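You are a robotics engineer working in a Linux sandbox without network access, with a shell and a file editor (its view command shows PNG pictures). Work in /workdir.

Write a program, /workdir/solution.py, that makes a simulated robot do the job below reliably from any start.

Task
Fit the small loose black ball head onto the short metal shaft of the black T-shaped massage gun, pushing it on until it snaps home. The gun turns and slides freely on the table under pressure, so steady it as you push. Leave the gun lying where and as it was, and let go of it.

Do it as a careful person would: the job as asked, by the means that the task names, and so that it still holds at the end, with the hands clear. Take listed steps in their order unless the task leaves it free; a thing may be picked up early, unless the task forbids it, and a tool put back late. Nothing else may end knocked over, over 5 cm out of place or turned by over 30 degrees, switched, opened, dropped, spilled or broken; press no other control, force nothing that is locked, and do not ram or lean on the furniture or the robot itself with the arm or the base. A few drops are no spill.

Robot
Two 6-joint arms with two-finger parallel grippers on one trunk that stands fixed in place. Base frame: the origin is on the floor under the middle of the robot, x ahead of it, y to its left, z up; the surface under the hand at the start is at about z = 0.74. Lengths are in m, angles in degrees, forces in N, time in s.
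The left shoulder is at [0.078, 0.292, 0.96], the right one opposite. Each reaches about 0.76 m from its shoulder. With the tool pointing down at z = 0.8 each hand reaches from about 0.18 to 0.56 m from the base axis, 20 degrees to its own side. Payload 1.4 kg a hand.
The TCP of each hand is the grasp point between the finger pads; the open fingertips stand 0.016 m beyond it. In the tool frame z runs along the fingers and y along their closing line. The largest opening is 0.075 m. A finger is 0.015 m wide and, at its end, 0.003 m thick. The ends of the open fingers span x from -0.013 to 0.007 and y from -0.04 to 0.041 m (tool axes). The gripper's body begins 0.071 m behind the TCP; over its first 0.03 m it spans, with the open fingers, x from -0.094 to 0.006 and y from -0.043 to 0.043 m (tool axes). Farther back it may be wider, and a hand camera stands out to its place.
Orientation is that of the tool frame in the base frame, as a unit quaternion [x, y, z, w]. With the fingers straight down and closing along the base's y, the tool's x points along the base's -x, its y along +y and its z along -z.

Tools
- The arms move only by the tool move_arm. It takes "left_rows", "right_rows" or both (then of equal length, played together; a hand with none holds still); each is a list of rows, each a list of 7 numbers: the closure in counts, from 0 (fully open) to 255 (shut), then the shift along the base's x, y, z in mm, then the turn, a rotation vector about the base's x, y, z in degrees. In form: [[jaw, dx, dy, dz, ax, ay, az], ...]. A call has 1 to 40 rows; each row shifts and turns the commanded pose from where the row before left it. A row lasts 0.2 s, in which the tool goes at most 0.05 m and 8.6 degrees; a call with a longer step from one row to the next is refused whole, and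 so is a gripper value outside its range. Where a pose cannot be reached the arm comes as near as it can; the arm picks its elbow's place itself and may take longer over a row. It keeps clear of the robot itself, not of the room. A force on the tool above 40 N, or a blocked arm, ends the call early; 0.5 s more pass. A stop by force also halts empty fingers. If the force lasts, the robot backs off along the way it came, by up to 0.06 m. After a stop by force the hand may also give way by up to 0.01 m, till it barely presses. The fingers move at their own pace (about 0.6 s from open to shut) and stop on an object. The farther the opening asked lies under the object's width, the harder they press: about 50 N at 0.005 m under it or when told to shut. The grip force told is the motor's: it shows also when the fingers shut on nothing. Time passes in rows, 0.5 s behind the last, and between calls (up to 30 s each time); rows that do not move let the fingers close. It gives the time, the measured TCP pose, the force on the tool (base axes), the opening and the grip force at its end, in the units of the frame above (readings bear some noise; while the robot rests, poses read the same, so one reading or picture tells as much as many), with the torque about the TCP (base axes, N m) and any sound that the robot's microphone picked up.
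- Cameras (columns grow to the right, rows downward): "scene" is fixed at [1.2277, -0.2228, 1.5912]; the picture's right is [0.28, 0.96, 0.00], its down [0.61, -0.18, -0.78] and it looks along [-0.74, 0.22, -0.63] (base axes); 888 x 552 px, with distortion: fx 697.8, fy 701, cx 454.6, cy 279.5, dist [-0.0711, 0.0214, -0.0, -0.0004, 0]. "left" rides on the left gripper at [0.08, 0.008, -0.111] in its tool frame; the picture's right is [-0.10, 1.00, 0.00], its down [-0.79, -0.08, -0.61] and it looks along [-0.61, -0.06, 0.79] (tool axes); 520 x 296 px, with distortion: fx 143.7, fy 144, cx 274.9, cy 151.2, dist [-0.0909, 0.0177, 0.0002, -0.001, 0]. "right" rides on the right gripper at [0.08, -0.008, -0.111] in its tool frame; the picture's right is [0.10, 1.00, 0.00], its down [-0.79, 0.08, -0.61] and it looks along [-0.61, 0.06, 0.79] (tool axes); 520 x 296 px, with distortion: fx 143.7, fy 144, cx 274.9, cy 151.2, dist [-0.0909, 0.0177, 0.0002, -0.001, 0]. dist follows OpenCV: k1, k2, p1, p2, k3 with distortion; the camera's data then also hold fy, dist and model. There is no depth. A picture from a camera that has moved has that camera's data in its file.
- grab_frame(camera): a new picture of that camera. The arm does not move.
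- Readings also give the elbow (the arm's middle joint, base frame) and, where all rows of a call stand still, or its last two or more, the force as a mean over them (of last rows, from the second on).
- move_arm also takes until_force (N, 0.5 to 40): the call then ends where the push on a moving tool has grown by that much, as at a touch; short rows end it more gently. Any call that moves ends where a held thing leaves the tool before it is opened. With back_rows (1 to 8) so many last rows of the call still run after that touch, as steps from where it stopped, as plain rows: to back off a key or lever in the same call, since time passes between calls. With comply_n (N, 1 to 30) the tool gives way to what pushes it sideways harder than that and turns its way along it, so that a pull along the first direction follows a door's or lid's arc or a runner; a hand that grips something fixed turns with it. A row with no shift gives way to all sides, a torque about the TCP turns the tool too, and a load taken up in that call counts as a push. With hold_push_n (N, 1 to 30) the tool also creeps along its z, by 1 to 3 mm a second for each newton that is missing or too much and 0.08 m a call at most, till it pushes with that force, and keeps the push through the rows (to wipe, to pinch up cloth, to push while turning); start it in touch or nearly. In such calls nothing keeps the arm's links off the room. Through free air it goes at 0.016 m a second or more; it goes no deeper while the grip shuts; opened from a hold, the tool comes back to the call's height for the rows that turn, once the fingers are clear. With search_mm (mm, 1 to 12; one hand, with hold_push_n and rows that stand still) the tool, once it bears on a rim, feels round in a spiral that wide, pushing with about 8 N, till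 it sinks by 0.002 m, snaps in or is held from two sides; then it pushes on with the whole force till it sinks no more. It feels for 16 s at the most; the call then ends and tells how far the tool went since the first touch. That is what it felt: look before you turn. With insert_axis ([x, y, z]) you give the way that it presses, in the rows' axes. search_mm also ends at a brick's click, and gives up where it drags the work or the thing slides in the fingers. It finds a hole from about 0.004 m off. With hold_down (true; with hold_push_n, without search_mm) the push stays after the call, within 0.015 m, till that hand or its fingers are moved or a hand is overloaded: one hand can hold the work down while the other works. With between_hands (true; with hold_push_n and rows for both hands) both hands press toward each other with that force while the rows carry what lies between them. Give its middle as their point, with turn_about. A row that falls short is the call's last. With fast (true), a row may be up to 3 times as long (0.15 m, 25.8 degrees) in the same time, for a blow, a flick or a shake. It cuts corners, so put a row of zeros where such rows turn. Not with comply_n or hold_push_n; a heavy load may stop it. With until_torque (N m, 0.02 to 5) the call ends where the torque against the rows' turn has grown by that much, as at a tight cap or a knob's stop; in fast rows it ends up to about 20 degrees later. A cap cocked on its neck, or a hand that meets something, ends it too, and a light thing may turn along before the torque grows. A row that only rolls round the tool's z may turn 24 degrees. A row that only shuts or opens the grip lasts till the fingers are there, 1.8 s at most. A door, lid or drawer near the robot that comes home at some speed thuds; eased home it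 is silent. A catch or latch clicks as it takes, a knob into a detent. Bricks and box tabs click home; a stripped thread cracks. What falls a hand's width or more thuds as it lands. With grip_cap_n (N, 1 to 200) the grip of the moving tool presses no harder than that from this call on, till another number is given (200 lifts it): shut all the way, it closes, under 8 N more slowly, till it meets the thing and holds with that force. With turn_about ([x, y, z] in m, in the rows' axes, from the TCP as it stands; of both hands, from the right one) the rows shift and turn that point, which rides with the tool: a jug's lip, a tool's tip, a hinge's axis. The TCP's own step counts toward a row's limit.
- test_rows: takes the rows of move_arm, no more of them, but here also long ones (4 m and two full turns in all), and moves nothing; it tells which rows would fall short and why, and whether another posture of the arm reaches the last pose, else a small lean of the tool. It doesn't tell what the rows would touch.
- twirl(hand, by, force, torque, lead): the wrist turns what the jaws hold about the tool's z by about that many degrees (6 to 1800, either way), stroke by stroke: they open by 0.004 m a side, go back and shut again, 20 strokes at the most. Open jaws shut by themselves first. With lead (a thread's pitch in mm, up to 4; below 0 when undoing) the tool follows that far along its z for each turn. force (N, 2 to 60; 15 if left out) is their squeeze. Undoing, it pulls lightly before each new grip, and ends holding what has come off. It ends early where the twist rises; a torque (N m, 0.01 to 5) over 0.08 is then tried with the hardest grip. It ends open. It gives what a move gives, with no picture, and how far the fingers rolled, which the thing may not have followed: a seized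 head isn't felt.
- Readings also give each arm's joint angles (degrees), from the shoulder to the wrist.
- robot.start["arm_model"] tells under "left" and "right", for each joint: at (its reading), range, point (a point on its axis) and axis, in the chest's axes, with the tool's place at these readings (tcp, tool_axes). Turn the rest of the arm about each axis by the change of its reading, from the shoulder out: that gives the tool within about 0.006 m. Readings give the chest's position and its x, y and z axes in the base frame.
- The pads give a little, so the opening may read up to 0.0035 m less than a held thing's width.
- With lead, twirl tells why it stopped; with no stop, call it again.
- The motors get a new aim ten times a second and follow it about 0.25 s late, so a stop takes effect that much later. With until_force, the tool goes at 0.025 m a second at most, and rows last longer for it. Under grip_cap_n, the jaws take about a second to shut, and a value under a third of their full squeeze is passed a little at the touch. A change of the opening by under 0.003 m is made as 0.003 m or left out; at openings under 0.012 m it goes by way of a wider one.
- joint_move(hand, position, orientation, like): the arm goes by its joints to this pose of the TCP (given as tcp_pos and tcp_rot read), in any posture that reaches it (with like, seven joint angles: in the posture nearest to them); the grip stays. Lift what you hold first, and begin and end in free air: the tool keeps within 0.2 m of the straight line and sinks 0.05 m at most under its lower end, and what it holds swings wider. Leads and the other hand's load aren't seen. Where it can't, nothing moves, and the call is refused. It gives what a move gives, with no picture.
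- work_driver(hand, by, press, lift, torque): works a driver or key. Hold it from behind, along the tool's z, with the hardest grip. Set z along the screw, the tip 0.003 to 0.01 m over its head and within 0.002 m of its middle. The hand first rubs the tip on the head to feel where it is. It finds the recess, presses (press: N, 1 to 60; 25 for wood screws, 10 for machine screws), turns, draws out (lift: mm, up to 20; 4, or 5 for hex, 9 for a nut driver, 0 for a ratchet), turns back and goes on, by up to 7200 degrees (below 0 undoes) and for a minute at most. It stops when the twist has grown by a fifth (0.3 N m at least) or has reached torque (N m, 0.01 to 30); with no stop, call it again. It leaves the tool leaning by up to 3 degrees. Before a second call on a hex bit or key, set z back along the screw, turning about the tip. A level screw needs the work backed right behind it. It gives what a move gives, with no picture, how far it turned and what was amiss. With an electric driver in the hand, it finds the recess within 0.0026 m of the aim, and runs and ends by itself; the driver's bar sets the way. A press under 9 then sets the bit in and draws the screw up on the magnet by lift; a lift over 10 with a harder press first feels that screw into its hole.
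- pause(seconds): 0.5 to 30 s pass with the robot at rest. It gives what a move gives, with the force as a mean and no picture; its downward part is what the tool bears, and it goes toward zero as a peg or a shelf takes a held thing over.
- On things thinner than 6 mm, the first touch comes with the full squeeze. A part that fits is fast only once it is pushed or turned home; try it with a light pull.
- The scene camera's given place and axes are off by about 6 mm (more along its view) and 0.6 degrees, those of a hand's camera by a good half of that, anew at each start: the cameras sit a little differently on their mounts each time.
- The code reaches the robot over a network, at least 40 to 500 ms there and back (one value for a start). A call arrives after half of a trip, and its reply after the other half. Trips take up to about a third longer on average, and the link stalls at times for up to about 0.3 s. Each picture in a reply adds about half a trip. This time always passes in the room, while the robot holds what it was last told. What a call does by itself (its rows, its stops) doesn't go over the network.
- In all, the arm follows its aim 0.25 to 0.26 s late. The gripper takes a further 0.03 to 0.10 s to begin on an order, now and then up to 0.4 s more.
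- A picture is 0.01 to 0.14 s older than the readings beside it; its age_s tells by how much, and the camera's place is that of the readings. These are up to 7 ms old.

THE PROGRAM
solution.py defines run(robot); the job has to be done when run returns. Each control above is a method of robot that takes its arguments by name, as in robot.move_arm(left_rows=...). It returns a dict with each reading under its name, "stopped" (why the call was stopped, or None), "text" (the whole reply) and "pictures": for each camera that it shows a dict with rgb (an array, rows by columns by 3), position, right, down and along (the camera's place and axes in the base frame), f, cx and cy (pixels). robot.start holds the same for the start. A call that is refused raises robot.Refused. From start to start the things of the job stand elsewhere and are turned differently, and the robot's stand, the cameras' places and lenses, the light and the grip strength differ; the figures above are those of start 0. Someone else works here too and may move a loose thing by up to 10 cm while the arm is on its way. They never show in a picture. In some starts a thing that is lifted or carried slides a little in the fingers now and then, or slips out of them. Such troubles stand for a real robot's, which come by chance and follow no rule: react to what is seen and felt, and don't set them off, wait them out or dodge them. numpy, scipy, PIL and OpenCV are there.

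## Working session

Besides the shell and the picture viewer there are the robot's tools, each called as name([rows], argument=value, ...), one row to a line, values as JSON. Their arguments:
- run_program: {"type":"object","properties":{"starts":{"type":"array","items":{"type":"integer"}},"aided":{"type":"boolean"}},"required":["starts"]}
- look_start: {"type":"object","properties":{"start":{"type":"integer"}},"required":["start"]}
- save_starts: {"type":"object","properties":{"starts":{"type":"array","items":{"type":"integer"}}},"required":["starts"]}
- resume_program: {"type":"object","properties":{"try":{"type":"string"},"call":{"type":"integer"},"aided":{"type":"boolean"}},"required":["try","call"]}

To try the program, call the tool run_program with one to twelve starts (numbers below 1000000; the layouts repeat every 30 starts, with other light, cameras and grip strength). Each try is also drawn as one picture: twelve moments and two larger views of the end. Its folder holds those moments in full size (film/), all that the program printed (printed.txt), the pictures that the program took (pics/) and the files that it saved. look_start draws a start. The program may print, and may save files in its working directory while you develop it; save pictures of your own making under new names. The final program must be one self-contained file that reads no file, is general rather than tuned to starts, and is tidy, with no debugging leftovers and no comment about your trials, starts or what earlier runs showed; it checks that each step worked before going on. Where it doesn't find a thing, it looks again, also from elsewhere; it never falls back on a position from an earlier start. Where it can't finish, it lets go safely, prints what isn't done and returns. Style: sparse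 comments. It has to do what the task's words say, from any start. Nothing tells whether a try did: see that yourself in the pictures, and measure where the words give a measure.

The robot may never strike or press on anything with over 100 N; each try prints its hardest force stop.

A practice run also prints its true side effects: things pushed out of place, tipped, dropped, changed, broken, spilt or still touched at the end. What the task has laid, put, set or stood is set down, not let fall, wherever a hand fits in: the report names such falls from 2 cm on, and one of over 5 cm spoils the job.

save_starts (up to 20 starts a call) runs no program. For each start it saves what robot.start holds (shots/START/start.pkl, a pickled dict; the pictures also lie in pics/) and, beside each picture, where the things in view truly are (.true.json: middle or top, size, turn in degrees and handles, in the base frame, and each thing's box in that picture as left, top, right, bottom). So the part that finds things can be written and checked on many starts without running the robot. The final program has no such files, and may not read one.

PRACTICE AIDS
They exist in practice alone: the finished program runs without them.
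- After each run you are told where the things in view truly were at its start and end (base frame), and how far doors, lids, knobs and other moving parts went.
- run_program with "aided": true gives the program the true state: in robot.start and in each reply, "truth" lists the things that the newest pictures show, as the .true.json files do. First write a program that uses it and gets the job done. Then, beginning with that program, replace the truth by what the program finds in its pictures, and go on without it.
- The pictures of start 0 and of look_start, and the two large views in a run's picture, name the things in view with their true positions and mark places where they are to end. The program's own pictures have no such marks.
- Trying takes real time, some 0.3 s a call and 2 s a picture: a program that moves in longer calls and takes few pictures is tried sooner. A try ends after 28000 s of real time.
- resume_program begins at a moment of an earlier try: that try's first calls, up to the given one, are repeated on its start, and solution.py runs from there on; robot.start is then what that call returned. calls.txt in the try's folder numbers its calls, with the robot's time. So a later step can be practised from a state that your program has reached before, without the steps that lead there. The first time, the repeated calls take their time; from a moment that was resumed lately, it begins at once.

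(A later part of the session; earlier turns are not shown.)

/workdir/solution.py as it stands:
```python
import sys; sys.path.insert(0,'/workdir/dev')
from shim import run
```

```bash
cd /workdir/dev; cat p1.py
```

```text
"""Fit the loose ball head onto the shaft of the massage gun.

One hand steadies the gun where it lies while the other picks the ball up, keeps it the same way up
and pushes it on. Lengths are in m, forces in N and angles in rad.
"""
from contextlib import suppress
from itertools import product

import cv2
import numpy as np
from scipy.ndimage import binary_opening, distance_transform_edt, map_coordinates
from scipy.spatial.distance import cdist
from scipy.spatial.transform import Rotation

HANDS = ("left", "right")
OTHER = {"left": "right", "right": "left"}
UP = np.array([0.0, 0.0, 1.0])
DEG = np.pi / 180
TABLE = 0.74
WORK_SPOT = np.array([0.43, 0.05])  # well within the reach of both hands

# Gun frame: origin in the middle of the barrel's front face, x along the shaft, z up.
# A cylinder is (one end, other end, radius).
BARREL = (np.array([-0.105, 0, 0]), np.zeros(3), 0.021)
HANDLE = (np.array([-0.06, 0, 0]), np.array([-0.06, -0.115, 0]), 0.018)
SHAFT = (np.zeros(3), np.array([0.013, 0, 0]), 0.004)
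GUN_MIDDLE = np.array([-0.056, -0.035, 0])
SEAT = np.array([0.028, 0, 0.0005])
BALL_RADIUS = 0.015
BALL_TOPPLED = 28 * DEG  # a nudge tips the upright ball about this far, and its looks don't tell


class Trouble(Exception):
    """A step did not work."""


def unit(v):
    return v / np.linalg.norm(v, axis=-1, keepdims=True)


def dot(a, b):
    return (a * b).sum(-1)


def size(v):
    return np.linalg.norm(v, axis=-1)


def rot(vector):
    return cv2.Rodrigues(np.asarray(vector, float))[0]


def rotvec(matrix):
    return Rotation.from_matrix(matrix).as_rotvec()


def turn(angle):
    return Rotation.from_rotvec(np.multiply.outer(angle, UP)).as_matrix()


def grid(*axes):
    return np.stack(np.meshgrid(*axes, indexing="ij"), -1).reshape(-1, len(axes)).astype(float)


# ---------------------------------------------------------------- arms

# Joints: swing, shoulder, elbow, wrist pitch, wrist yaw, roll.
ARM_BASE = {"left": np.array([0.06, 0.3, 0.96]), "right": np.array([0.06, -0.3, 0.96])}
SHOULDER_OFFSET, UPPER_ARM, FOREARM, WRIST_LINK = 0.02, 0.264, 0.2523, 0.074
FOREARM_KINK = 13.76 * DEG
WRIST_IN_TOOL = np.array([-0.044, 0, -0.1663])
JOINT_MIN = np.array([-140, -88, 12, -88, -78, -118]) * DEG
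JOINT_MAX = np.array([140, 118, 149, 88, 78, 118]) * DEG
STIFFNESS = np.array([80.0, 80, 80, 10, 10, 10])
HAND_WEIGHT_AT = np.array([-0.044, 0, -0.12])
WRIST_GIVE = np.array([0, 0, 0, 9.5, 9.5, 0]) * DEG  # for each metre of the weight's lever
BEAM_CORNER = np.array([0.16, 0.87])

# Tool frame; a finger's y counts outward from its pad.
FINGER_SPHERES = np.array([
    [-0.003, 0.002, 0.009, 0.007], [-0.004, 0.004, -0.004, 0.010], [-0.008, 0.009, -0.022, 0.014],
    [-0.010, 0.012, -0.040, 0.016], [-0.036, 0.010, -0.040, 0.014], [-0.012, 0.016, -0.062, 0.018],
    [-0.045, 0.016, -0.062, 0.018], [-0.078, 0.016, -0.062, 0.018]])
PALM_SPHERES = np.array([
    [-0.02, 0.022, -0.084, 0.026], [-0.02, -0.022, -0.084, 0.026], [-0.07, 0.022, -0.084, 0.026],
    [-0.07, -0.022, -0.084, 0.026], [-0.044, 0, -0.12, 0.034], [-0.044, 0, -0.166, 0.04],
    [0.01, 0, -0.114, 0.013], [0.04, 0, -0.116, 0.013], [0.062, 0, -0.118, 0.016], [0.087, 0, -0.12, 0.024]])
FINGER_CORNERS = np.array([
    [0.006, 0, 0.016], [0.006, 0.003, 0.016], [-0.005, 0, 0.016], [-0.005, 0.003, 0.016],
    [0.006, 0, -0.07], [0.006, 0.036, -0.06], [-0.075, 0, -0.065], [-0.075, 0.02, -0.065]])
FINGER_INNER_EDGE = np.array([[-0.001, 0, 0.0156], [-0.0056, 0, 0.0136], [-0.0085, 0, 0.0107], [-0.018, 0, -0.0006]])
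FINGER_OUTER_EDGE = np.array([[0.005, 0.0044, 0.0075], [0.005, 0.0077, -0.0079], [0.005, 0.0155, -0.0267]])
FINGER_PARTS = 2 * len(FINGER_SPHERES)


def inverse(hand, position, axes):
    """Joint angles for tool poses, NaN where out of reach."""
    wrist = position + axes @ WRIST_IN_TOOL - ARM_BASE[hand]
    swing = np.arctan2(wrist[..., 1], wrist[..., 0])
    ahead = np.stack([np.cos(swing), np.sin(swing), 0 * swing], -1)
    across = np.cross(UP, ahead)
    x, z = axes[..., 0], axes[..., 2]
    slope = np.arctan2(z[..., 2], dot(z, ahead))
    slope = np.where(slope > np.pi / 2, slope - 2 * np.pi, slope)
    x0 = np.cross(across, np.cos(slope)[..., None] * ahead + np.sin(slope)[..., None] * UP)
    out = dot(wrist, ahead) - SHOULDER_OFFSET - WRIST_LINK * np.cos(slope)
    high = wrist[..., 2] - WRIST_LINK * np.sin(slope)
    cosine = (out ** 2 + high ** 2 - UPPER_ARM ** 2 - FOREARM ** 2) / (2 * UPPER_ARM * FOREARM)
    bend = np.arccos(np.where(abs(cosine) <= 1, cosine, np.nan))
    rise = np.arctan2(high, out) + np.arctan2(FOREARM * np.sin(bend), UPPER_ARM + FOREARM * np.cos(bend))
    return np.stack([swing, np.pi / 2 - rise, bend, rise - bend - FOREARM_KINK - slope,
                     np.arcsin(np.clip(dot(z, across), -1, 1)), np.arctan2(dot(x, np.cross(z, x0)), dot(x, x0))], -1)


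def chain(hand, joints):
    """Tool position and axes, and a point on each joint's axis with its direction."""
    swing, shoulder, bend, pitch, yaw, roll = np.moveaxis(joints[..., None], -2, 0)
    ahead = np.cos(swing) * [1, 0, 0] + np.sin(swing) * [0, 1, 0]
    across = np.cross(UP, ahead)
    points = [ARM_BASE[hand] + 0 * ahead, ARM_BASE[hand] + SHOULDER_OFFSET * ahead]
    slope = np.pi / 2
    for length, angle in ((UPPER_ARM, shoulder), (FOREARM, bend), (WRIST_LINK, pitch + FOREARM_KINK)):
        slope = slope - angle
        link = np.cos(slope) * ahead + np.sin(slope) * UP
        points.append(points[-1] + length * link)
    z = np.cos(yaw) * link + np.sin(yaw) * across
    x0 = np.cross(across, link)
    x = np.cos(roll) * x0 + np.sin(roll) * np.cross(z, x0)
    axes = np.stack([x, np.cross(z, x), z], -1)
    directions = np.stack([UP + 0 * z, across, across, across, -x0, z], -2)
    return points[-1] - axes @ WRIST_IN_TOOL, axes, np.stack(points + points[-1:], -2), directions


def forward(hand, joints):
    return chain(hand, joints)[:2]


def jacobian(hand, joints):
    """The tool's shift and turn for a turn of each joint."""
    position, _, points, directions = chain(hand, joints)
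    return np.c_[np.cross(directions, position - points), directions].T


def droop(hand, joints):
    """How far the hand's weight bends the wrist's joints beyond their readings."""
    position, axes, points, directions = chain(hand, joints)
    return WRIST_GIVE * np.cross(position + axes @ HAND_WEIGHT_AT - points, directions)[:, 2]


def joint_margin(joints):
    return np.nan_to_num(np.minimum(joints - JOINT_MIN, JOINT_MAX - joints).min(-1), nan=-1.0)


def finger(points, side, gap):
    return (points[:, :3] + [0, gap / 2, 0]) * [1, side, 1]


def arm_spheres(hand, joints, gap):
    """Centres and radii of spheres that cover an arm, the fingers first."""
    position, axes, points, directions = chain(hand, joints)
    local = np.vstack([finger(FINGER_SPHERES, 1, gap), finger(FINGER_SPHERES, -1, gap), PALM_SPHERES[:, :3]])
    shoulder, elbow, pitch, wrist = (points[..., i, :] for i in (1, 2, 3, 4))
    motor = directions[..., 4, :]
    links = [wrist + 0.065 * motor, pitch, (pitch + wrist) / 2 + 0.03 * motor]
    links += [elbow + (pitch - elbow) * k + 0.02 * UP for k in (0, 0.25, 0.5, 0.75)]
    links += [shoulder + (elbow - shoulder) * k for k in (0.3, 0.55, 0.8)]
    centres = np.concatenate([position[..., None, :] + local @ np.swapaxes(axes, -1, -2), np.stack(links, -2)], -2)
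    return centres, np.r_[np.tile(FINGER_SPHERES[:, 3], 2), PALM_SPHERES[:, 3], 0.042, 0.048, 0.04, [0.052] * 7]


# ---------------------------------------------------------------- outlines

def cylinder_distance(points, cylinder):
    a, b, radius = cylinder
    length, axis = size(b - a), unit(b - a)
    along = (points - a) @ axis
    beside = size(points - a - along[..., None] * axis) - radius
    beyond = abs(along - length / 2) - length / 2
    return np.minimum(np.maximum(beside, beyond), 0) + np.hypot(np.maximum(beside, 0), np.maximum(beyond, 0))


def gun_distance(points, gun):
    local = (points - gun[0]) @ gun[1]
    return np.minimum(cylinder_distance(local, BARREL), cylinder_distance(local, HANDLE))


def sight_meets(eye, points, cylinder):
    a, b, radius = cylinder
    length, axis = size(b - a), unit(b - a)
    ray, origin = points - eye, eye - a
    flat_ray, flat_origin = ray - np.outer(ray @ axis, axis), origin - (origin @ axis) * axis
    square, half = dot(flat_ray, flat_ray), flat_ray @ flat_origin
    root = np.sqrt(np.maximum(half ** 2 - square * (flat_origin @ flat_origin - radius ** 2), 0))
    ends = np.sort(np.outer([-origin @ axis, length - origin @ axis], 1 / (ray @ axis + 1e-12)), 0)
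    return np.maximum((-half - root) / square, ends[0]) < np.minimum((-half + root) / square, ends[1])


def circle(axis, count):
    u = unit(np.cross(axis, [0.3, 0.5, 0.8]))
    angle = np.arange(count) * 2 * np.pi / count
    return np.outer(np.cos(angle), u) + np.outer(np.sin(angle), np.cross(axis, u))


def gun_outline(eye):
    """Points of the gun's silhouette as seen from eye, and their outward normals."""
    points, normals = [], []
    for a, b, radius in (BARREL, HANDLE):
        axis = unit(b - a)
        toward = eye - a - ((eye - a) @ axis) * axis
        sine = min(radius / size(toward), 1)
        for side in (1, -1):
            normal = sine * unit(toward) + side * np.sqrt(1 - sine ** 2) * np.cross(axis, unit(toward))
            points.append(a + np.outer(np.linspace(0.03, 0.97, 32), b - a) + radius * normal)
            normals.append(np.tile(normal, (32, 1)))
        ring = circle(axis, 44)
        for end in (a, b):
            points.append(end + radius * ring)
            normal = unit(np.cross(np.cross(axis, ring), points[-1] - eye))
            normals.append(normal * np.sign(dot(normal, points[-1] - (a + b) / 2))[:, None])
    points, normals = np.vstack(points), np.vstack(normals)
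    hidden = np.any([sight_meets(eye, points + step * normals, part) for step in (0.0002, 0.003)
                     for part in (BARREL, HANDLE, SHAFT[:2] + (0.005,))], 0)
    return points[~hidden], normals[~hidden]


def ball_outline(eye):
    sine = BALL_RADIUS / size(eye)
    normals = sine * unit(eye) + np.sqrt(1 - sine ** 2) * circle(unit(eye), 48)
    return BALL_RADIUS * normals, normals


def finger_outline(eye, gap):
    points, normals = [], []
    for side in (1, -1):
        for edge, outward in ((FINGER_INNER_EDGE, -side), (FINGER_OUTER_EDGE, side)):
            corners = finger(edge, side, gap)
            for a, b in zip(corners, corners[1:]):
                count = int(size(b - a) / 0.002)
                points.append(a + np.outer((np.arange(count) + 0.5) / count, b - a))
                normal = unit(np.cross(b - a, points[-1] - eye))
                normals.append(normal * np.sign(normal[:, 1:2]) * outward)
    return np.vstack(points), np.vstack(normals)


BLOB = np.vstack([np.sin(a) * UP + np.cos(a) * circle(UP, 12) for a in np.linspace(-1.4, 1.4, 7)])


# ---------------------------------------------------------------- seeing

def disc(radius):
    return cv2.getStructuringElement(cv2.MORPH_ELLIPSE, (2 * radius + 1, 2 * radius + 1))


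class View:
    """A picture with its lens."""

    def __init__(self, picture):
        self.rgb = np.asarray(picture["rgb"])
        self.grey = self.rgb.astype(np.float32).mean(2) + 8
        self.tone = np.log(cv2.GaussianBlur(self.grey, (0, 0), 0.7))
        self.position = np.array(picture["position"], float)
        self.axes = Rotation.from_matrix(np.array([picture[k] for k in ("right", "down", "along")]).T).as_matrix()
        self.focal = np.array([picture["f"], picture.get("fy", picture["f"])])
        self.centre = np.array([picture["cx"], picture["cy"]])
        self.distortion = np.array(picture.get("dist", np.zeros(5)), float)

    def project(self, points, eye, axes):
        local = (points - eye) @ axes
        depth = np.maximum(local[..., 2], 0.004)
        x, y = local[..., 0] / depth, local[..., 1] / depth
        k1, k2, p1, p2, k3 = self.distortion
        r2 = np.minimum(x * x + y * y, 8)
        radial = 1 + r2 * (k1 + r2 * (k2 + r2 * k3))
        return np.stack([x * radial + 2 * p1 * x * y + p2 * (r2 + 2 * x * x),
                         y * radial + 2 * p2 * x * y + p1 * (r2 + 2 * y * y)], -1) * self.focal + self.centre

    def sample(self, image, pixels):
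        index = np.clip(np.rint(pixels), 0, np.array(image.shape[::-1]) - 1).astype(int)
        return image[index[..., 1], index[..., 0]]

    def edges(self, pixels, normals, reach):
        """How far along each normal a dark thing gives way to the bright table, and whether it clearly does."""
        steps = np.arange(-reach.max() - 2.5, reach.max() + 2.6, 0.25)
        line = pixels[:, None] + normals[:, None] * steps[:, None]
        profile = map_coordinates(self.grey, [line[..., 1], line[..., 0]], order=1, mode="nearest")
        slope = (profile[:, 14:-6] - profile[:, 6:-14]) / np.sqrt(profile[:, 14:-6])
        peak = (slope * (abs(steps[10:-10]) <= reach[:, None])).argmax(1)
        window = np.take_along_axis(profile, peak[:, None] + np.arange(21), 1)
        dark, bright = window[:, :3].mean(1), window[:, -3:].mean(1)
        share = np.clip((window - dark[:, None]) / np.maximum(bright - dark, 1)[:, None], -0.2, 1.2)
        offset = steps[peak + 10] + 0.25 * (10.5 - share.sum(1))
        steep = share[:, 15] - share[:, 5] > 0.55
        return offset, (bright > 1.5 * dark) & steep & (abs(offset) < reach)


GUN, BALL = slice(0, 6), slice(6, 9)
POSE_ERROR = {"scene": slice(9, 15), "left": slice(15, 21), "right": slice(21, 27)}
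MOUNT_ERROR = {"left": slice(27, 30), "right": slice(30, 33)}
EDGE_BIAS = {"scene": 33, "left": 34, "right": 35}
JOINT_ERROR = {"left": slice(36, 42), "right": slice(42, 48)}
JOINT_SPREAD = np.array([0.8, 0.35, 0.35, 2, 2, 2]) * DEG
HAND_SPREAD = np.r_[[0.003] * 3, [1 * DEG] * 3]  # beyond what the joints' fixed errors explain
LOOSE = {"gun": (GUN, np.array([0.05, 0.05, 0.0004, 0.005, 0.003, 0.4])),
         "ball": (BALL, np.array([0.05, 0.05, 0.0002]))}
SURE = {"gun": 0.6, "ball": 0.8}  # the share of its outline that must fit for a thing to be taken as found
NEARBY = grid(*[np.arange(-0.015, 0.0151, 0.003)] * 2, np.arange(-0.012, 0.0121, 0.004))


def on_table(thing, state):
    """A loose thing's part of the state, with the thing lying on the table."""
    if thing == "gun":
        return [*state[:2], TABLE + 0.0203, 0.02, 0, state[5]]
    return [*state[BALL][:2], TABLE + BALL_RADIUS]


class Tracker:
    """Kalman filter over the gun, the ball and the errors of arms and cameras, fed by outline edges.

    The gun is its middle with roll, pitch and yaw. The ball is in the frame of its bearer (a hand or the gun), if any.
    """

    def __init__(self, start):
        self.state = np.r_[WORK_SPOT, np.zeros(4), WORK_SPOT, np.zeros(40)]
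        self.cov = np.diag(np.r_[LOOSE["gun"][1], LOOSE["ball"][1], [0.008] * 3, [0.6 * DEG] * 3,
                                 HAND_SPREAD, HAND_SPREAD, [0.003] * 6, [0.3] * 3, JOINT_SPREAD, JOINT_SPREAD] ** 2)
< truncated lines 326-427 >
...elf.state)[2:5], play * np.array([0.3, 4, 4]))

    def carry_gun(self, hand, before):
        """Let the gun follow the hand that has slid it, whose frame was `before`."""
        position, axes = self.frame(hand)
        self.state[:2] = (position + axes @ before[1].T @ (self.state[:3] - before[0]))[:2]
        self.state[5] += rotvec(axes @ before[1].T)[2]
        self.settle_gun(0.004)

    def touch_table(self, hand):
        """Take in that the table bears a hand up; False if the fingertips are too high for that."""
        tips = np.vstack([finger(FINGER_INNER_EDGE, side, self.gap[hand]) for side in (1, -1)])

        def height(state):
            return self.placed(hand, tips, state)[:, 2].min(keepdims=True) - TABLE
        if height(self.state) > 0.012:
            return False
        self.loosen(POSE_ERROR[hand], 0.6 * HAND_SPREAD)
        slope = derivative(height, self.state)
        gain = self.cov @ slope.T / (slope @ self.cov @ slope.T + 0.001 ** 2)
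        self.state, self.cov = self.state - gain @ height(self.state), self.cov - gain @ slope @ self.cov
        return True

    def eye(self, camera, view, state):
        if camera == "scene":
            error = state[POSE_ERROR[camera]]
            return view.position + error[:3], rot(error[3:]) @ view.axes
        position, axes = self.frame(camera, state)
        return position + axes @ (self.mount[camera][0] + state[MOUNT_ERROR[camera]]), axes @ self.mount[camera][1]

    def outline(self, thing, eye, state):
        origin, axes = self.frame(thing, state)
        eye = (eye - origin) @ axes
        if thing in HANDS:
            return finger_outline(eye, self.gap[thing])
        return gun_outline(eye) if thing == "gun" else ball_outline(eye)

    def placed(self, thing, points, state):
        origin, axes = self.frame(thing, state)
        return origin + points @ axes.T

    def cover(self, camera, view, state):
        """The pixels that each known thing and each arm takes up."""
        bodies = {"ball": [self.placed("ball", BALL_RADIUS * BLOB, state)], "gun": [
            self.placed("gun", np.vstack([end + r * circle(unit(b - a), 24) for end in (a, (a + b) / 2, b)]), state)
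            for a, b, r in (BARREL, HANDLE, SHAFT)]}
        eye, axes = self.eye(camera, view, state)
        for hand in HANDS:
            centres, radii = arm_spheres(hand, self.joints(hand), self.gap[hand])
            centres = self.placed(hand, (centres - self.read[hand][0]) @ self.read[hand][1], state)
            bodies[hand] = [self.placed(hand, finger(FINGER_CORNERS, side, self.gap[hand]), state) for side in (1, -1)]
            bodies[hand] += [centre + radius * BLOB for centre, radius in list(zip(centres, radii))[FINGER_PARTS:]
                             if (centre - eye) @ axes[:, 2] > 0.6 * radius]
        masks = {thing: np.zeros(view.grey.shape, np.uint8) for thing in bodies}
        for thing, clouds in bodies.items():
            for cloud in clouds:
                cloud = cloud[(cloud - eye) @ axes[:, 2] > 0.004]
                if len(cloud):
                    pixels = np.rint(view.project(cloud, eye, axes)).astype(np.int32)
                    cv2.fillConvexPoly(masks[thing], cv2.convexHull(pixels), 1)
        return masks

    @staticmethod
    def open_to_view(masks, but=None):
        free = ~np.any([mask for thing, mask in masks.items() if thing != but], 0)
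        free[:3] = free[-3:] = free[:, :3] = free[:, -3:] = False
        return free

    def match(self, camera, view, thing, state, free, shifts, depth):
        """For each shift of a thing, how well its dark-on-bright outline fits (1 at best) and how much of it shows."""
        eye, axes = self.eye(camera, view, state)
        points, normals = self.outline(thing, eye, state)
        skip = 1
        if thing in LOOSE:
            skip, depth = 3, np.clip(3.2 * size(self.frame(thing, state)[0] - eye) / view.focal[0], depth, 0.009)
        rims = [self.placed(thing, (points + k * normals)[::skip], state) for k in (-depth, depth)]
        inner, outer = (view.project(rim + shifts[:, None], eye, axes) for rim in rims)
        shown = view.sample(free, inner) & view.sample(free, outer)
        contrast = np.clip((view.sample(view.tone, outer) - view.sample(view.tone, inner)) / 0.3 - 1, -1, 1)
        return (contrast * shown).sum(1) / np.maximum(shown.sum(1), 1), shown.mean(1)

    def search(self, camera, view, thing, state, free, shifts, turns, depth, least):
        """The state with a thing shifted and turned to where at least a share `least` of it fits best, and that fit."""
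        best, found = 0, (None, 0)
        frame = self.frame(self.bearer, state)[1] if thing == "ball" and self.bearer else np.eye(3)
        for angle in turns if thing == "gun" else [0]:
            trial = state.copy()
            trial[5] += angle
            fit, shown = self.match(camera, view, thing, trial, free, shifts, depth)
            fair = (fit > (0.3 if thing in self.gripped else 0.55)) & (shown > least)
            score = np.where(fair, fit * np.sqrt(shown), 0)
            score -= 0.08 * size(shifts) / size(shifts).max() + 0.02 * abs(angle) / max(turns)
            if score.max() > best:
                best, found = score.max(), (trial, fit[score.argmax()])
                trial[LOOSE[thing][0]][:3] += shifts[score.argmax()] @ frame
        return found

    def find(self, camera, view, thing, state, free):
        """The state with a thing put about where the picture shows it, or None."""
        near = NEARBY, np.array([0, -4, 4]) * DEG, 0.004, 0.12
        known, part = thing in self.known, LOOSE[thing][0]
        found, fit = self.search(camera, view, thing, state, free, *near) if known else (None, 0)
        if fit > 0.85 or thing in self.gripped:
            return found
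        lying = state.copy()
        lying[part] = on_table(thing, state)
        step, span, swing = (0.008 if thing == "gun" else 0.004), (0.14 if known else 0.3), (40 if known else 180)
        shifts = grid(np.arange(-span, span, step), 1.2 * np.arange(-span, span, step), [0])
        turns = np.arange(-swing, swing + 1, 10) * DEG
        rough, better = self.search(camera, view, thing, lying, free, shifts, turns, step + 0.001, 0.45)
        if better < max(fit + 0.1, 0.6):
            return found
        refined, _ = self.search(camera, view, thing, rough, free, *near)
        return rough if refined is None else refined

    def calibrate(self, hand, picture):
        """Find how a hand's camera sits from the open fingers in its picture."""
        view, state = View(picture), self.state.copy()
        shifts = grid(*[np.arange(-0.009, 0.0091, 0.001)] * 3)
        free = self.open_to_view(self.cover(hand, view, state), hand)
        fit, _ = self.match(hand, view, hand, state, free, shifts @ self.frame(hand)[1].T, 0.002)
        state[MOUNT_ERROR[hand]] -= shifts[(fit - 10 * size(shifts)).argmax()]
        self.state, self.cov = self.fit(hand, view, [hand], state, 3)[:2]

    def fit(self, camera, view, things, state, reach):
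        """Refine a state against the edges.

        Also gives its covariance, its clash with the belief, and the shares of each outline that fit and that show.
        """
        prior = np.linalg.inv(self.cov)
        for stage, reach in enumerate(np.geomspace(reach, 1.5, 5 + int(reach / 7))):
            if stage in (0, 2, 4):
                masks = self.cover(camera, view, state)
                free = {thing: self.open_to_view(masks, thing) for thing in things}
            eye = self.eye(camera, view, state)
            outlines = {thing: self.outline(thing, eye[0], state) for thing in things}

            def pixels(state, out=0.0):
                points = [self.placed(thing, rim + out * outward, state) for thing, (rim, outward) in outlines.items()]
                return view.project(np.vstack(points), *self.eye(camera, view, state))
            at = pixels(state)
            millimetre = pixels(state, 0.001) - at + 1e-9
            normals, blur = unit(millimetre), np.hypot(0.45, 0.2 * size(millimetre))
            at = at + state[EDGE_BIAS[camera]] * normals
            owner = np.concatenate([[thing] * len(outlines[thing][0]) for thing in things])
            offset, clear = view.edges(at, normals, np.where(owner == "gun", reach, min(reach, 6)))
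            shown = np.zeros(len(at), bool)
            for thing in things:
                shown |= (owner == thing) & np.all([view.sample(free[thing], at + k * normals) for k in (-2, 1, 4)], 0)
            slope = derivative(lambda state: dot(pixels(state), normals) + state[EDGE_BIAS[camera]], state)
            step = np.zeros(len(state))
            for scale in np.geomspace(reach, max(reach / 4, 0.4), 4):
                weight = (clear & shown) / (1 + ((offset - slope @ step) / (2 * blur * scale)) ** 2) ** 2 / blur ** 2
                information = prior + slope.T @ (slope * weight[:, None])
                step = np.linalg.solve(information, slope.T @ (weight * offset) - prior @ (state - self.state))
            state = state + step
        good = clear & shown & (abs(offset - slope @ step) < 1.8 * blur)
        found = {thing: (good[owner == thing].mean(), shown[owner == thing].mean()) for thing in things}
        return state, np.linalg.inv(information), (state - self.state) @ prior @ (state - self.state), found

    def see(self, camera, picture):
        """Take in a picture; tells for the gun and the ball whether each is "seen", "missing" or "hidden"."""
        view = View(picture)
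        if camera in HANDS:
            axes = view.axes @ self.mount[camera][1].T
            self.moved_to(camera, view.position - axes @ self.mount[camera][0], axes)
        self.loosen(GUN, [0.0001] * 3 + [0.001] * 3)
        self.loosen(BALL, [0.0006, 0.0001, 0.0006] if camera == self.carrier else [0.0001] * 3)
        guess, things, report = self.state.copy(), [], {}
        for thing in LOOSE:
            free = self.open_to_view(self.cover(camera, view, guess), thing)
            fit, shown = self.match(camera, view, thing, guess, free, np.zeros((1, 3)), 0.004)
            report[thing] = "missing" if shown[0] > 0.3 and fit[0] < 0 else "hidden"
            found = self.find(camera, view, thing, guess, free)
            if found is not None:
                guess = found
                things.append(thing)
        fingers = [camera] if camera in HANDS and self.gap[camera] > 0.07 else []
        belief = self.state, self.cov
        anew, doubt = [thing for thing in things if thing not in self.known], False
        while things:
            self.state, self.cov = belief[0].copy(), belief[1].copy()
            if doubt:
                self.unsettle(4)
            for thing in anew:
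                self.reset(LOOSE[thing][0], on_table(thing, guess), LOOSE[thing][1])
            fits = [self.fit(camera, view, things + fingers, guess, 6)]
            if "gun" in things and fits[0][3]["gun"][0] < 0.85 * fits[0][3]["gun"][1]:
                fits.append(self.fit(camera, view, things + fingers, guess, 18))
            merits = [sum(good for good, _ in found.values()) - 0.003 * clash for _, _, clash, found in fits]
            state, cov, clash, found = fits[np.argmax(merits)]
            movable = [thing for thing in things if thing not in self.gripped and thing not in anew]
            poor = [thing for thing in things
                    if found[thing][0] < max(0.08, (SURE[thing] if thing in anew else 0.45) * found[thing][1])]
            glimpsed = [thing for thing in things if found[thing][0] < 0.25 and clash > 10]
            if clash > 35 and movable and not glimpsed:
                anew.append(max(movable, key=lambda thing: size((guess - belief[0])[LOOSE[thing][0]][:2])))
            elif glimpsed or poor:
                dropped = (glimpsed + poor)[0]
                things.remove(dropped)
                guess[LOOSE[dropped][0]] = belief[0][LOOSE[dropped][0]]
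                anew = [thing for thing in things if thing not in self.known]
            elif clash > 20 and not doubt:
                guess, doubt = state, True
            else:
                belief = state, cov
                break
        self.state, self.cov = belief
        self.known.update(things)
        return {thing: "seen" if thing in things else report[thing] for thing in LOOSE}


def derivative(function, state):
    base = function(state)
    return np.stack([(function(state + step) - base) / 1e-6 for step in 1e-6 * np.eye(len(state))], -1)


class Clutter:
    """Whatever else may stand on the table: all space through which no picture has shown something plain and bright."""

    CORNER, CELL, SHAPE = np.array([0.1, -0.55, TABLE + 0.008]), 0.01, (75, 115, 36)

    def __init__(self, tracker):
        self.tracker = tracker
        self.cells = self.CORNER + self.CELL * grid(*map(np.arange, self.SHAPE))
        self.solid = self.cells[:, 0] > 0.32
        self.distances = None

    @staticmethod
    def plain(view, masks):
        """The wide, smooth, bright and colourless stretches of a picture."""
        calm = cv2.medianBlur(view.rgb, 7)
        grey = calm.mean(2) + 8
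        plain = (grey > 0.4 * np.percentile(grey, 75)) & (np.ptp(calm, axis=2) < 0.3 * grey)
        plain &= cv2.dilate(grey, disc(2)) < 1.13 * cv2.erode(grey, disc(2))
        loose = cv2.dilate(masks["gun"] | masks["ball"], disc(5)) > 0
        plain = (plain | loose) & ~(masks["left"] | masks["right"]).astype(bool)
        wide = cv2.morphologyEx(plain.astype(np.uint8), cv2.MORPH_OPEN, disc(len(grey) // 30))
        patches = cv2.connectedComponents(wide)[1]
        return (patches > 0) & (np.bincount(patches.ravel())[patches] > 0.025 * patches.size) & ~loose

    def carve(self, camera, picture):
        tracker, view = self.tracker, View(picture)
        eye, axes = tracker.eye(camera, view, tracker.state)
        plain = np.pad(self.plain(view, tracker.cover(camera, view, tracker.state))[1:-1, 1:-1], 1)
        ahead = (self.cells - eye) @ axes[:, 2] >= 0.05
        self.solid &= ~(ahead & view.sample(plain, view.project(self.cells, eye, axes)))
        if "gun" in tracker.known:
            self.solid &= gun_distance(self.cells, tracker.frame("gun")) > 0.03
        if "ball" in tracker.known:
            self.solid &= size(self.cells - tracker.frame("ball")[0]) > 0.045
        solid = self.solid.reshape(self.SHAPE)
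        tops = np.cumsum(solid - 0.5, 2).argmax(2)
        standing = (np.arange(self.SHAPE[2]) <= tops[..., None]) & solid[..., :1]
        self.distances = self.CELL * distance_transform_edt(~binary_opening(standing, np.ones((2, 2, 1))))

    def distance(self, points):
        index = np.rint((points - self.CORNER) / self.CELL).astype(int)
        inside = np.clip(index, 0, np.array(self.SHAPE) - 1)
        return np.hypot(self.distances[tuple(np.moveaxis(inside, -1, 0))], self.CELL * size(index - inside))
```

```bash
cd /workdir/dev; cat p2.py; cat build.sh
```

```text
# ---------------------------------------------------------------- planning

OPEN, GUN_GAP, LOOSE_GAP, BALL_GAP = 0.075, 0.064, 0.045, 0.035
BALL_IN_TOOL = np.array([-0.001, 0, 0.0085])
GUN_IN_TOOL = np.array([0, 0, 0.006])
HOVER = 0.06
LEANS = np.arange(-30, 46, 5)
APPROACH = np.array([0.025, 0, 0.045])
# Grips on the gun: x, y, heading of the hand's camera side in degrees, and how poorly each takes the push.
GUN_GRIPS = np.array([[-0.093, 0, 0, 0.3], [-0.093, 0, 180, 0.3], [-0.06, -0.042, 90, 0], [-0.06, -0.058, 90, 0.3],
                      [-0.06, -0.07, 270, 1.2], [-0.06, -0.088, 270, 2]])
GUN_TIPS = np.array([SEAT, BARREL[0], HANDLE[0], HANDLE[1], (HANDLE[0] + HANDLE[1]) / 2])
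SLIDE_COST = 0.8


def tilted(lean, side=0):
    """Axes of a tool that points down with its camera toward +x, leant that way and tipped sideways (degrees)."""
    return Rotation.from_euler("YX", np.c_[lean, 180 + side + 0 * lean], degrees=True).as_matrix()


def upright(axes):
    return axes[2, 2] > np.cos(BALL_TOPPLED / 2)


def shortfall(value, least, enough):
    """0 where a clearance is ample, rising to 1 where it is just bearable, infinite below that."""
    return np.where(value >= least, (np.maximum(enough - value, 0) / (enough - least)) ** 2, np.inf)


def beam_distance(points):
    return size(np.maximum(points[..., ::2] - BEAM_CORNER, 0))


def separation(a, b):
    """Clearance between each posture in a and each in b, both given as (centres, radii)."""
    flat = b[0].reshape(-1, 3)
    return np.array([((cdist(centres, flat) - a[1][:, None]).min(0).reshape(-1, len(b[1])) - b[1]).min(1)
                     for centres in a[0].reshape(-1, len(a[1]), 3)])


def between(first, second, share):
    """The gun's pose part way along a slide."""
    middles = [origin + axes @ GUN_MIDDLE for origin, axes in (first, second)]
    axes = turn(share * rotvec(second[1] @ first[1].T)[2]) @ first[1]
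    return middles[0] + share * (middles[1] - middles[0]) * [1, 1, 0] - axes @ GUN_MIDDLE, axes


def on(gun, points, axes=np.eye(3)):
    """Points and axes that are given in the gun's frame, in the base frame."""
    return gun[0] + points @ gun[1].T, gun[1] @ axes


def straying(first, second):
    """How far any end of the gun differs between two poses."""
    return size((on(first, GUN_TIPS)[0] - on(second, GUN_TIPS)[0])[:, :2]).max()


class Planner:
    def __init__(self, tracker):
        self.tracker, self.clutter = tracker, Clutter(tracker)
        self.care = 1  # the weight of clearances against other costs
        self.dead_ends = []  # poses of the gun in which the ball could not be brought to it

    def crowding(self, centres, radii):
        """The cost of being near other things; it stays finite, as their extent is only roughly known."""
        return 50 * np.maximum(2 - self.clutter.distance(centres) / radii, 0) ** 2 @ radii

    def room(self, centres, radii, gun=None):
        """Each sphere's clearance from the table, the gun and the robot's beam."""
        gun = gun or self.tracker.frame("gun")
        return centres[..., 2] - TABLE - radii, gun_distance(centres, gun) - radii, beam_distance(centres) - radii

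    def rate(self, hand, positions, axes, gap, above, gun=None):
        """Joints at and `above` tool poses, and their costs."""
        joints, raised = inverse(hand, positions, axes), inverse(hand, positions + above, axes)
        cost = shortfall(np.minimum(joint_margin(joints), joint_margin(raised)), 4 * DEG, 22 * DEG)
        centres, radii = arm_spheres(hand, np.nan_to_num(joints), gap)
        table, gun, beam = self.room(centres, radii, gun)
        beam = np.minimum(beam, beam_distance(centres + above) - radii)
        cost += shortfall(table[:, FINGER_PARTS:].min(1), 0.008, 0.025) + 1.5 * shortfall(table.min(1), 0.001, 0.006)
        cost += 0.5 * shortfall(gun.min(1), 0.002, 0.008) + shortfall(beam.min(1), 0.015, 0.04)
        cost += self.crowding(centres, radii)
        return np.nan_to_num(joints), np.nan_to_num(raised), self.care * cost

    def holds(self, hand, gun):
        """Ways to grip the gun where it lies: tool poses in the gun frame and costs."""
        index, lean, side = grid(range(len(GUN_GRIPS)), LEANS, range(-16, 17, 8)).T
        grips = GUN_GRIPS[index.astype(int)]
        axes = turn(grips[:, 2] * DEG) @ tilted(lean, side)
        positions = grips[:, :3] * [1, 1, 0] - axes @ GUN_IN_TOOL
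        cost = self.rate(hand, *on(gun, positions, axes), GUN_GAP, HOVER * UP)[2]
        cost += grips[:, 3] + (lean / 70) ** 2 + (side / 30) ** 2
        return positions[cost < np.inf], axes[cost < np.inf], cost[cost < np.inf]

    def slides(self, hand, positions, axes, first, second):
        """For each grip, the joints after sliding the gun between two poses, and the cost of the worst moment."""
        poses = [between(first, second, share) for share in np.linspace(0, 1, 6)]
        joints, _, costs = zip(*(self.rate(hand, *on(gun, positions, axes), GUN_GAP, 0.01 * UP, gun) for gun in poses))
        hits = np.array([(self.clutter.distance(on(gun, GUN_TIPS)[0]) < 0.03).sum() for gun in poses])
        smooth = abs(np.diff(joints, axis=0)).max((0, 2)) < 1
        return joints[-1], np.where(smooth, np.max(costs, 0) - costs[0], np.inf) + 1.5 * (hits.max() - hits[0])

    def grip_to_slide(self, hands, place):
        """The hand and the grip that suit best for sliding the gun to a pose."""
        best, lying = (np.inf, None), self.tracker.frame("gun")
        for hand in hands:
            positions, axes, cost = self.holds(hand, lying)
            if len(cost):
                cost = cost + self.slides(hand, positions, axes, lying, place)[1]
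                if cost.min() < best[0]:
                    best = cost.min(), (hand, positions[cost.argmin()], axes[cost.argmin()])
        if not best[1]:
            raise Trouble("no grip lets the gun be slid")
        return best[1]

    def fits(self, hand, tilts, gun):
        """Ways to offer the ball: index of the tilt, joints before the shaft, axes in the gun frame, spheres, costs."""
        index, heading = grid(range(len(tilts)), range(0, 360, 6)).T
        index = index.astype(int)
        axes = turn(heading * DEG) @ tilts[index]
        skew = np.arctan2(abs(axes[:, 0, 1]), abs(axes[:, 1, 1]))
        usable = (skew < 37 * DEG) & (axes[:, 0, 0] < 0)
        index, axes, skew = index[usable], axes[usable], skew[usable]
        poses = on(gun, SEAT - axes @ BALL_IN_TOOL, axes)
        joints, raised, cost = self.rate(hand, *poses, BALL_GAP, gun[1] @ APPROACH, gun)
        centres, radii = arm_spheres(hand, np.stack([joints, raised], 1), BALL_GAP)
        cost += self.care * self.crowding(centres[:, 1], radii)
        spheres = centres.reshape(len(joints), -1, 3), np.r_[radii, radii]
        cost += 3 * min(np.sign(ARM_BASE[hand][1]) * gun[1][1, 0], 0) ** 2  # the arms would have to cross
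        return index, raised, axes, spheres, cost + (skew / (45 * DEG)) ** 2 + 0.3 * (1 + axes[:, 2, 2])

    def picks(self, hand, ball, tilts):
        """Ways to pick the ball up, a row of headings for each tilt: joints, axes and costs."""
        axes = (ball[1] @ turn(np.arange(0, 360, 10) * DEG) @ tilts[:, None]).reshape(-1, 3, 3)
        joints, _, cost = self.rate(hand, ball[0] - axes @ BALL_IN_TOOL, axes, 0.055, HOVER * UP)
        cost += shortfall(-abs(axes[:, 2, 1]), -0.06, 0)
        return joints.reshape(len(tilts), -1, 6), axes.reshape(len(tilts), -1, 3, 3), cost.reshape(len(tilts), -1)

    def set_down(self, hand, near, lay, held):
        """A free place close to `near`, and axes at which the ball lies still: as it lay, unless that was upright."""
        steps, across = np.arange(-0.1, 0.101, 0.02), unit(held[:, 1] * [1, 1, 0])
        tips = np.array([rot(way * BALL_TOPPLED * across) for way in (-1, 1)] if upright(lay) else [lay])
        x, y, heading, tip = grid(steps, steps, np.arange(0, 360, 20) * DEG, range(len(tips))).T
        places, ball_axes = near + np.c_[x, y, 0 * x], turn(heading) @ tips[tip.astype(int)]
        axes = ball_axes @ held
        cost = self.rate(hand, places - axes @ BALL_IN_TOOL, axes, LOOSE_GAP, HOVER * UP)[2] + axes[:, 2, 2]
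        cost += 10 * np.hypot(x, y) + 2 * shortfall(gun_distance(places, self.tracker.frame("gun")), 0.025, 0.08)
        return places[cost.argmin()], ball_axes[cost.argmin()]

    def places(self, gun):
        """Poses in which to work on the gun and their costs: first where it lies, then ever farther slid and turned."""
        middle = gun[0] + gun[1] @ GUN_MIDDLE
        places = [(0, gun)]
        for share, angle in grid((0, 0.5, 1), np.arange(-160, 161, 20) * DEG):
            shift, axes = share * np.r_[WORK_SPOT - middle[:2], 0], turn(angle) @ gun[1]
            places.append((SLIDE_COST + 2 * size(shift) + 0.3 * abs(angle), (middle + shift - axes @ GUN_MIDDLE, axes)))
        places = [(cost + sum(straying(place, end) < 0.03 for end in self.dead_ends), place) for cost, place in places]
        return sorted(places, key=lambda place: place[0])

    def plan(self, ball=None, held=None):
        """The best postures for both hands, given the lying ball's pose or the carrier's axes with the ball upright."""
        best, lying = {"cost": np.inf}, self.tracker.frame("gun")
        carriers, tilts = (HANDS, tilted(LEANS)) if held is None else ([self.tracker.carrier], held[None])
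        holds = {carrier: self.holds(OTHER[carrier], lying) for carrier in carriers}
        picks = {carrier: self.picks(carrier, ball, tilts) for carrier in carriers if held is None}
        for (detour, place), carrier in product(self.places(lying), carriers):
            positions, hold_axes, hold_cost = holds[carrier]
            if detour + hold_cost.min(initial=np.inf) >= best["cost"]:
                continue
            tilt, joints, _, fit_spheres, fit_cost = self.fits(carrier, tilts, place)
            if held is None:
                pick_joints, pick_axes, pick_cost = picks[carrier]
                pick_cost = 0.7 * pick_cost[tilt] + 0.1 * (pick_joints[tilt, :, 5] - joints[:, 5:]) ** 2
                fit_cost = fit_cost + pick_cost.min(1)
            if detour + hold_cost.min() + fit_cost.min() >= best["cost"]:
                continue
            hold_joints, slide_cost = self.slides(OTHER[carrier], positions, hold_axes, lying, place)
            hold_cost = hold_cost + slide_cost + detour
            for i in np.argsort(hold_cost):
                hopeful = np.flatnonzero(fit_cost + hold_cost[i] < best["cost"])
                if not len(hopeful):
                    break
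                holder = arm_spheres(OTHER[carrier], hold_joints[i], LOOSE_GAP)
                apart = separation(holder, (fit_spheres[0][hopeful], fit_spheres[1]))[0]
                cost = hold_cost[i] + fit_cost[hopeful] + 2 * self.care * shortfall(apart, 0.015, 0.05)
                j = hopeful[cost.argmin()]
                if cost.min() < best["cost"]:
                    best = {"cost": cost.min(), "carrier": carrier, "place": None if place is lying else place,
                            "hold": (positions[i], hold_axes[i]),
                            "pick": pick_axes[tilt[j], pick_cost[j].argmin()] if held is None else held}
        return best

    def spheres(self, hand, joints):
        return arm_spheres(hand, joints, self.tracker.gap[hand])

    def way(self, hand, start, goal, other):
        """Cost and corners of the best path between two postures, with the other arm at the joints `other`."""
        ends = forward(hand, np.array([start, goal]))
        home = unit(ARM_BASE[hand] * [1, 1.3, 0] - ends[0] * [1, 1, 0])
        paths = [np.array([start, goal])]
        if np.array_equal(start, goal):
            return 0, paths[0]
        for lift, back, forth in grid((0, 0.04, 0.09, 0.15), (0, 0.06, 0.14), (0, 0.06, 0.14))[1:]:
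            shifted = inverse(hand, ends[0] + lift * UP + home * [[back], [forth]], ends[1])
            paths += [np.array([start, *shifted, goal]), np.array([start, shifted.mean(0), goal])]
        best = np.inf, None
        for path in paths:
            length = size(np.diff(forward(hand, path)[0], axis=0)).sum()
            if joint_margin(path[1:]).min() < 2 * DEG or not length < best[0]:
                continue
            legs = [np.linspace(a, b, 48 // (len(path) - 1)) for a, b in zip(path, path[1:])]
            centres, radii = self.spheres(hand, np.vstack(legs))
            table, gun, beam = (values.min(1) for values in self.room(centres, radii))
            arm = separation(self.spheres(OTHER[hand], other), (centres, radii))[0]
            lack = [max(min(enough, *values[[0, -1]]) - values.min(), 0) for values, enough in
                    ((table, 0.04), (gun, 0.025), (beam, 0.03), (arm, 0.045), (-self.crowding(centres, radii) / 50, 0))]
            cost = length + 20 * sum(lack)
            clear_of_robot = all(gaps.min() > min(0.012, gaps[0] - 0.003) for gaps in (arm, beam))
            if cost < best[0] and min(table.min(), gun.min()) > -0.005 and clear_of_robot:
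                best = cost, path
        return best

    def approach(self, start, held):
        """With the gun held: the carrier's axes for fitting, in the gun frame, and its path toward the shaft."""
        hand, gun = self.tracker.carrier, self.tracker.frame("gun")
        other = self.tracker.joints(OTHER[hand])
        _, goals, axes, spheres, costs = self.fits(hand, held[None], gun)
        costs += 2 * self.care * shortfall(separation(self.spheres(OTHER[hand], other), spheres)[0], 0.012, 0.05)
        for i in np.argsort(costs)[:np.isfinite(costs).sum()]:
            path = self.way(hand, start, goals[i], other)[1]
            if path is not None:
                return axes[i], path
        self.dead_ends.append(gun)
        raise Trouble("there is no way for the ball to the shaft")

    def passage(self, hand, start, goal, taken, other):
        """Paths that bring a hand to `goal`, the other arm first getting out of its way and of the spheres `taken`."""
        swing = 1 if hand == "right" else -1
        position, axes = forward(OTHER[hand], other)
        inward = unit((ARM_BASE[OTHER[hand]] - position) * [1, 1, 0])
        offsets = grid((0, 0.04, 0.1, 0.16), (0, 0.05, 0.1, 0.15), np.arange(0, 1.3, 0.15))
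        asides = inverse(OTHER[hand], position + offsets[:, :2] @ [UP, inward], np.tile(axes, (len(offsets), 1, 1)))
        asides[:, 0] += swing * offsets[:, 2]
        asides = np.vstack([other, asides[1:][joint_margin(asides[1:]) > 3 * DEG]])
        spheres = self.spheres(OTHER[hand], asides)
        apart = separation(taken, spheres).min(0)
        _, gun, beam = (values.min(1) for values in self.room(*spheres))
        costs = size(forward(OTHER[hand], asides)[0] - position) + shortfall(apart, 0.012, 0.06)
        costs[1:] += 0.05 + (shortfall(np.minimum(gun, beam), 0.015, 0.04) + 0.5 * self.crowding(*spheres))[1:]
        best = np.inf, None
        for i in np.argsort(costs)[:12]:
            if costs[i] + size(forward(hand, goal)[0] - forward(hand, start)[0]) < best[0]:
                first = self.way(OTHER[hand], other, asides[i], start) if i else (0, None)
                second = self.way(hand, start, goal, asides[i])
                cost = costs[i] + 0.3 * first[0] + second[0]
                if cost < best[0]:
                    best = cost, [(OTHER[hand], first[1])] * bool(i) + [(hand, second[1])]
        if best[1] is None:
            raise Trouble(f"no clear way for the {hand} arm")
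        return best[1]
cd /workdir; cat dev/p1.py dev/p2.py dev/p3.py > dev/sol.py
if [ "$1" = final ]; then cp dev/sol.py solution.py; else printf "import sys; sys.path.insert(0,'/workdir/dev')\nfrom shim import run\n" > solution.py; fi
```

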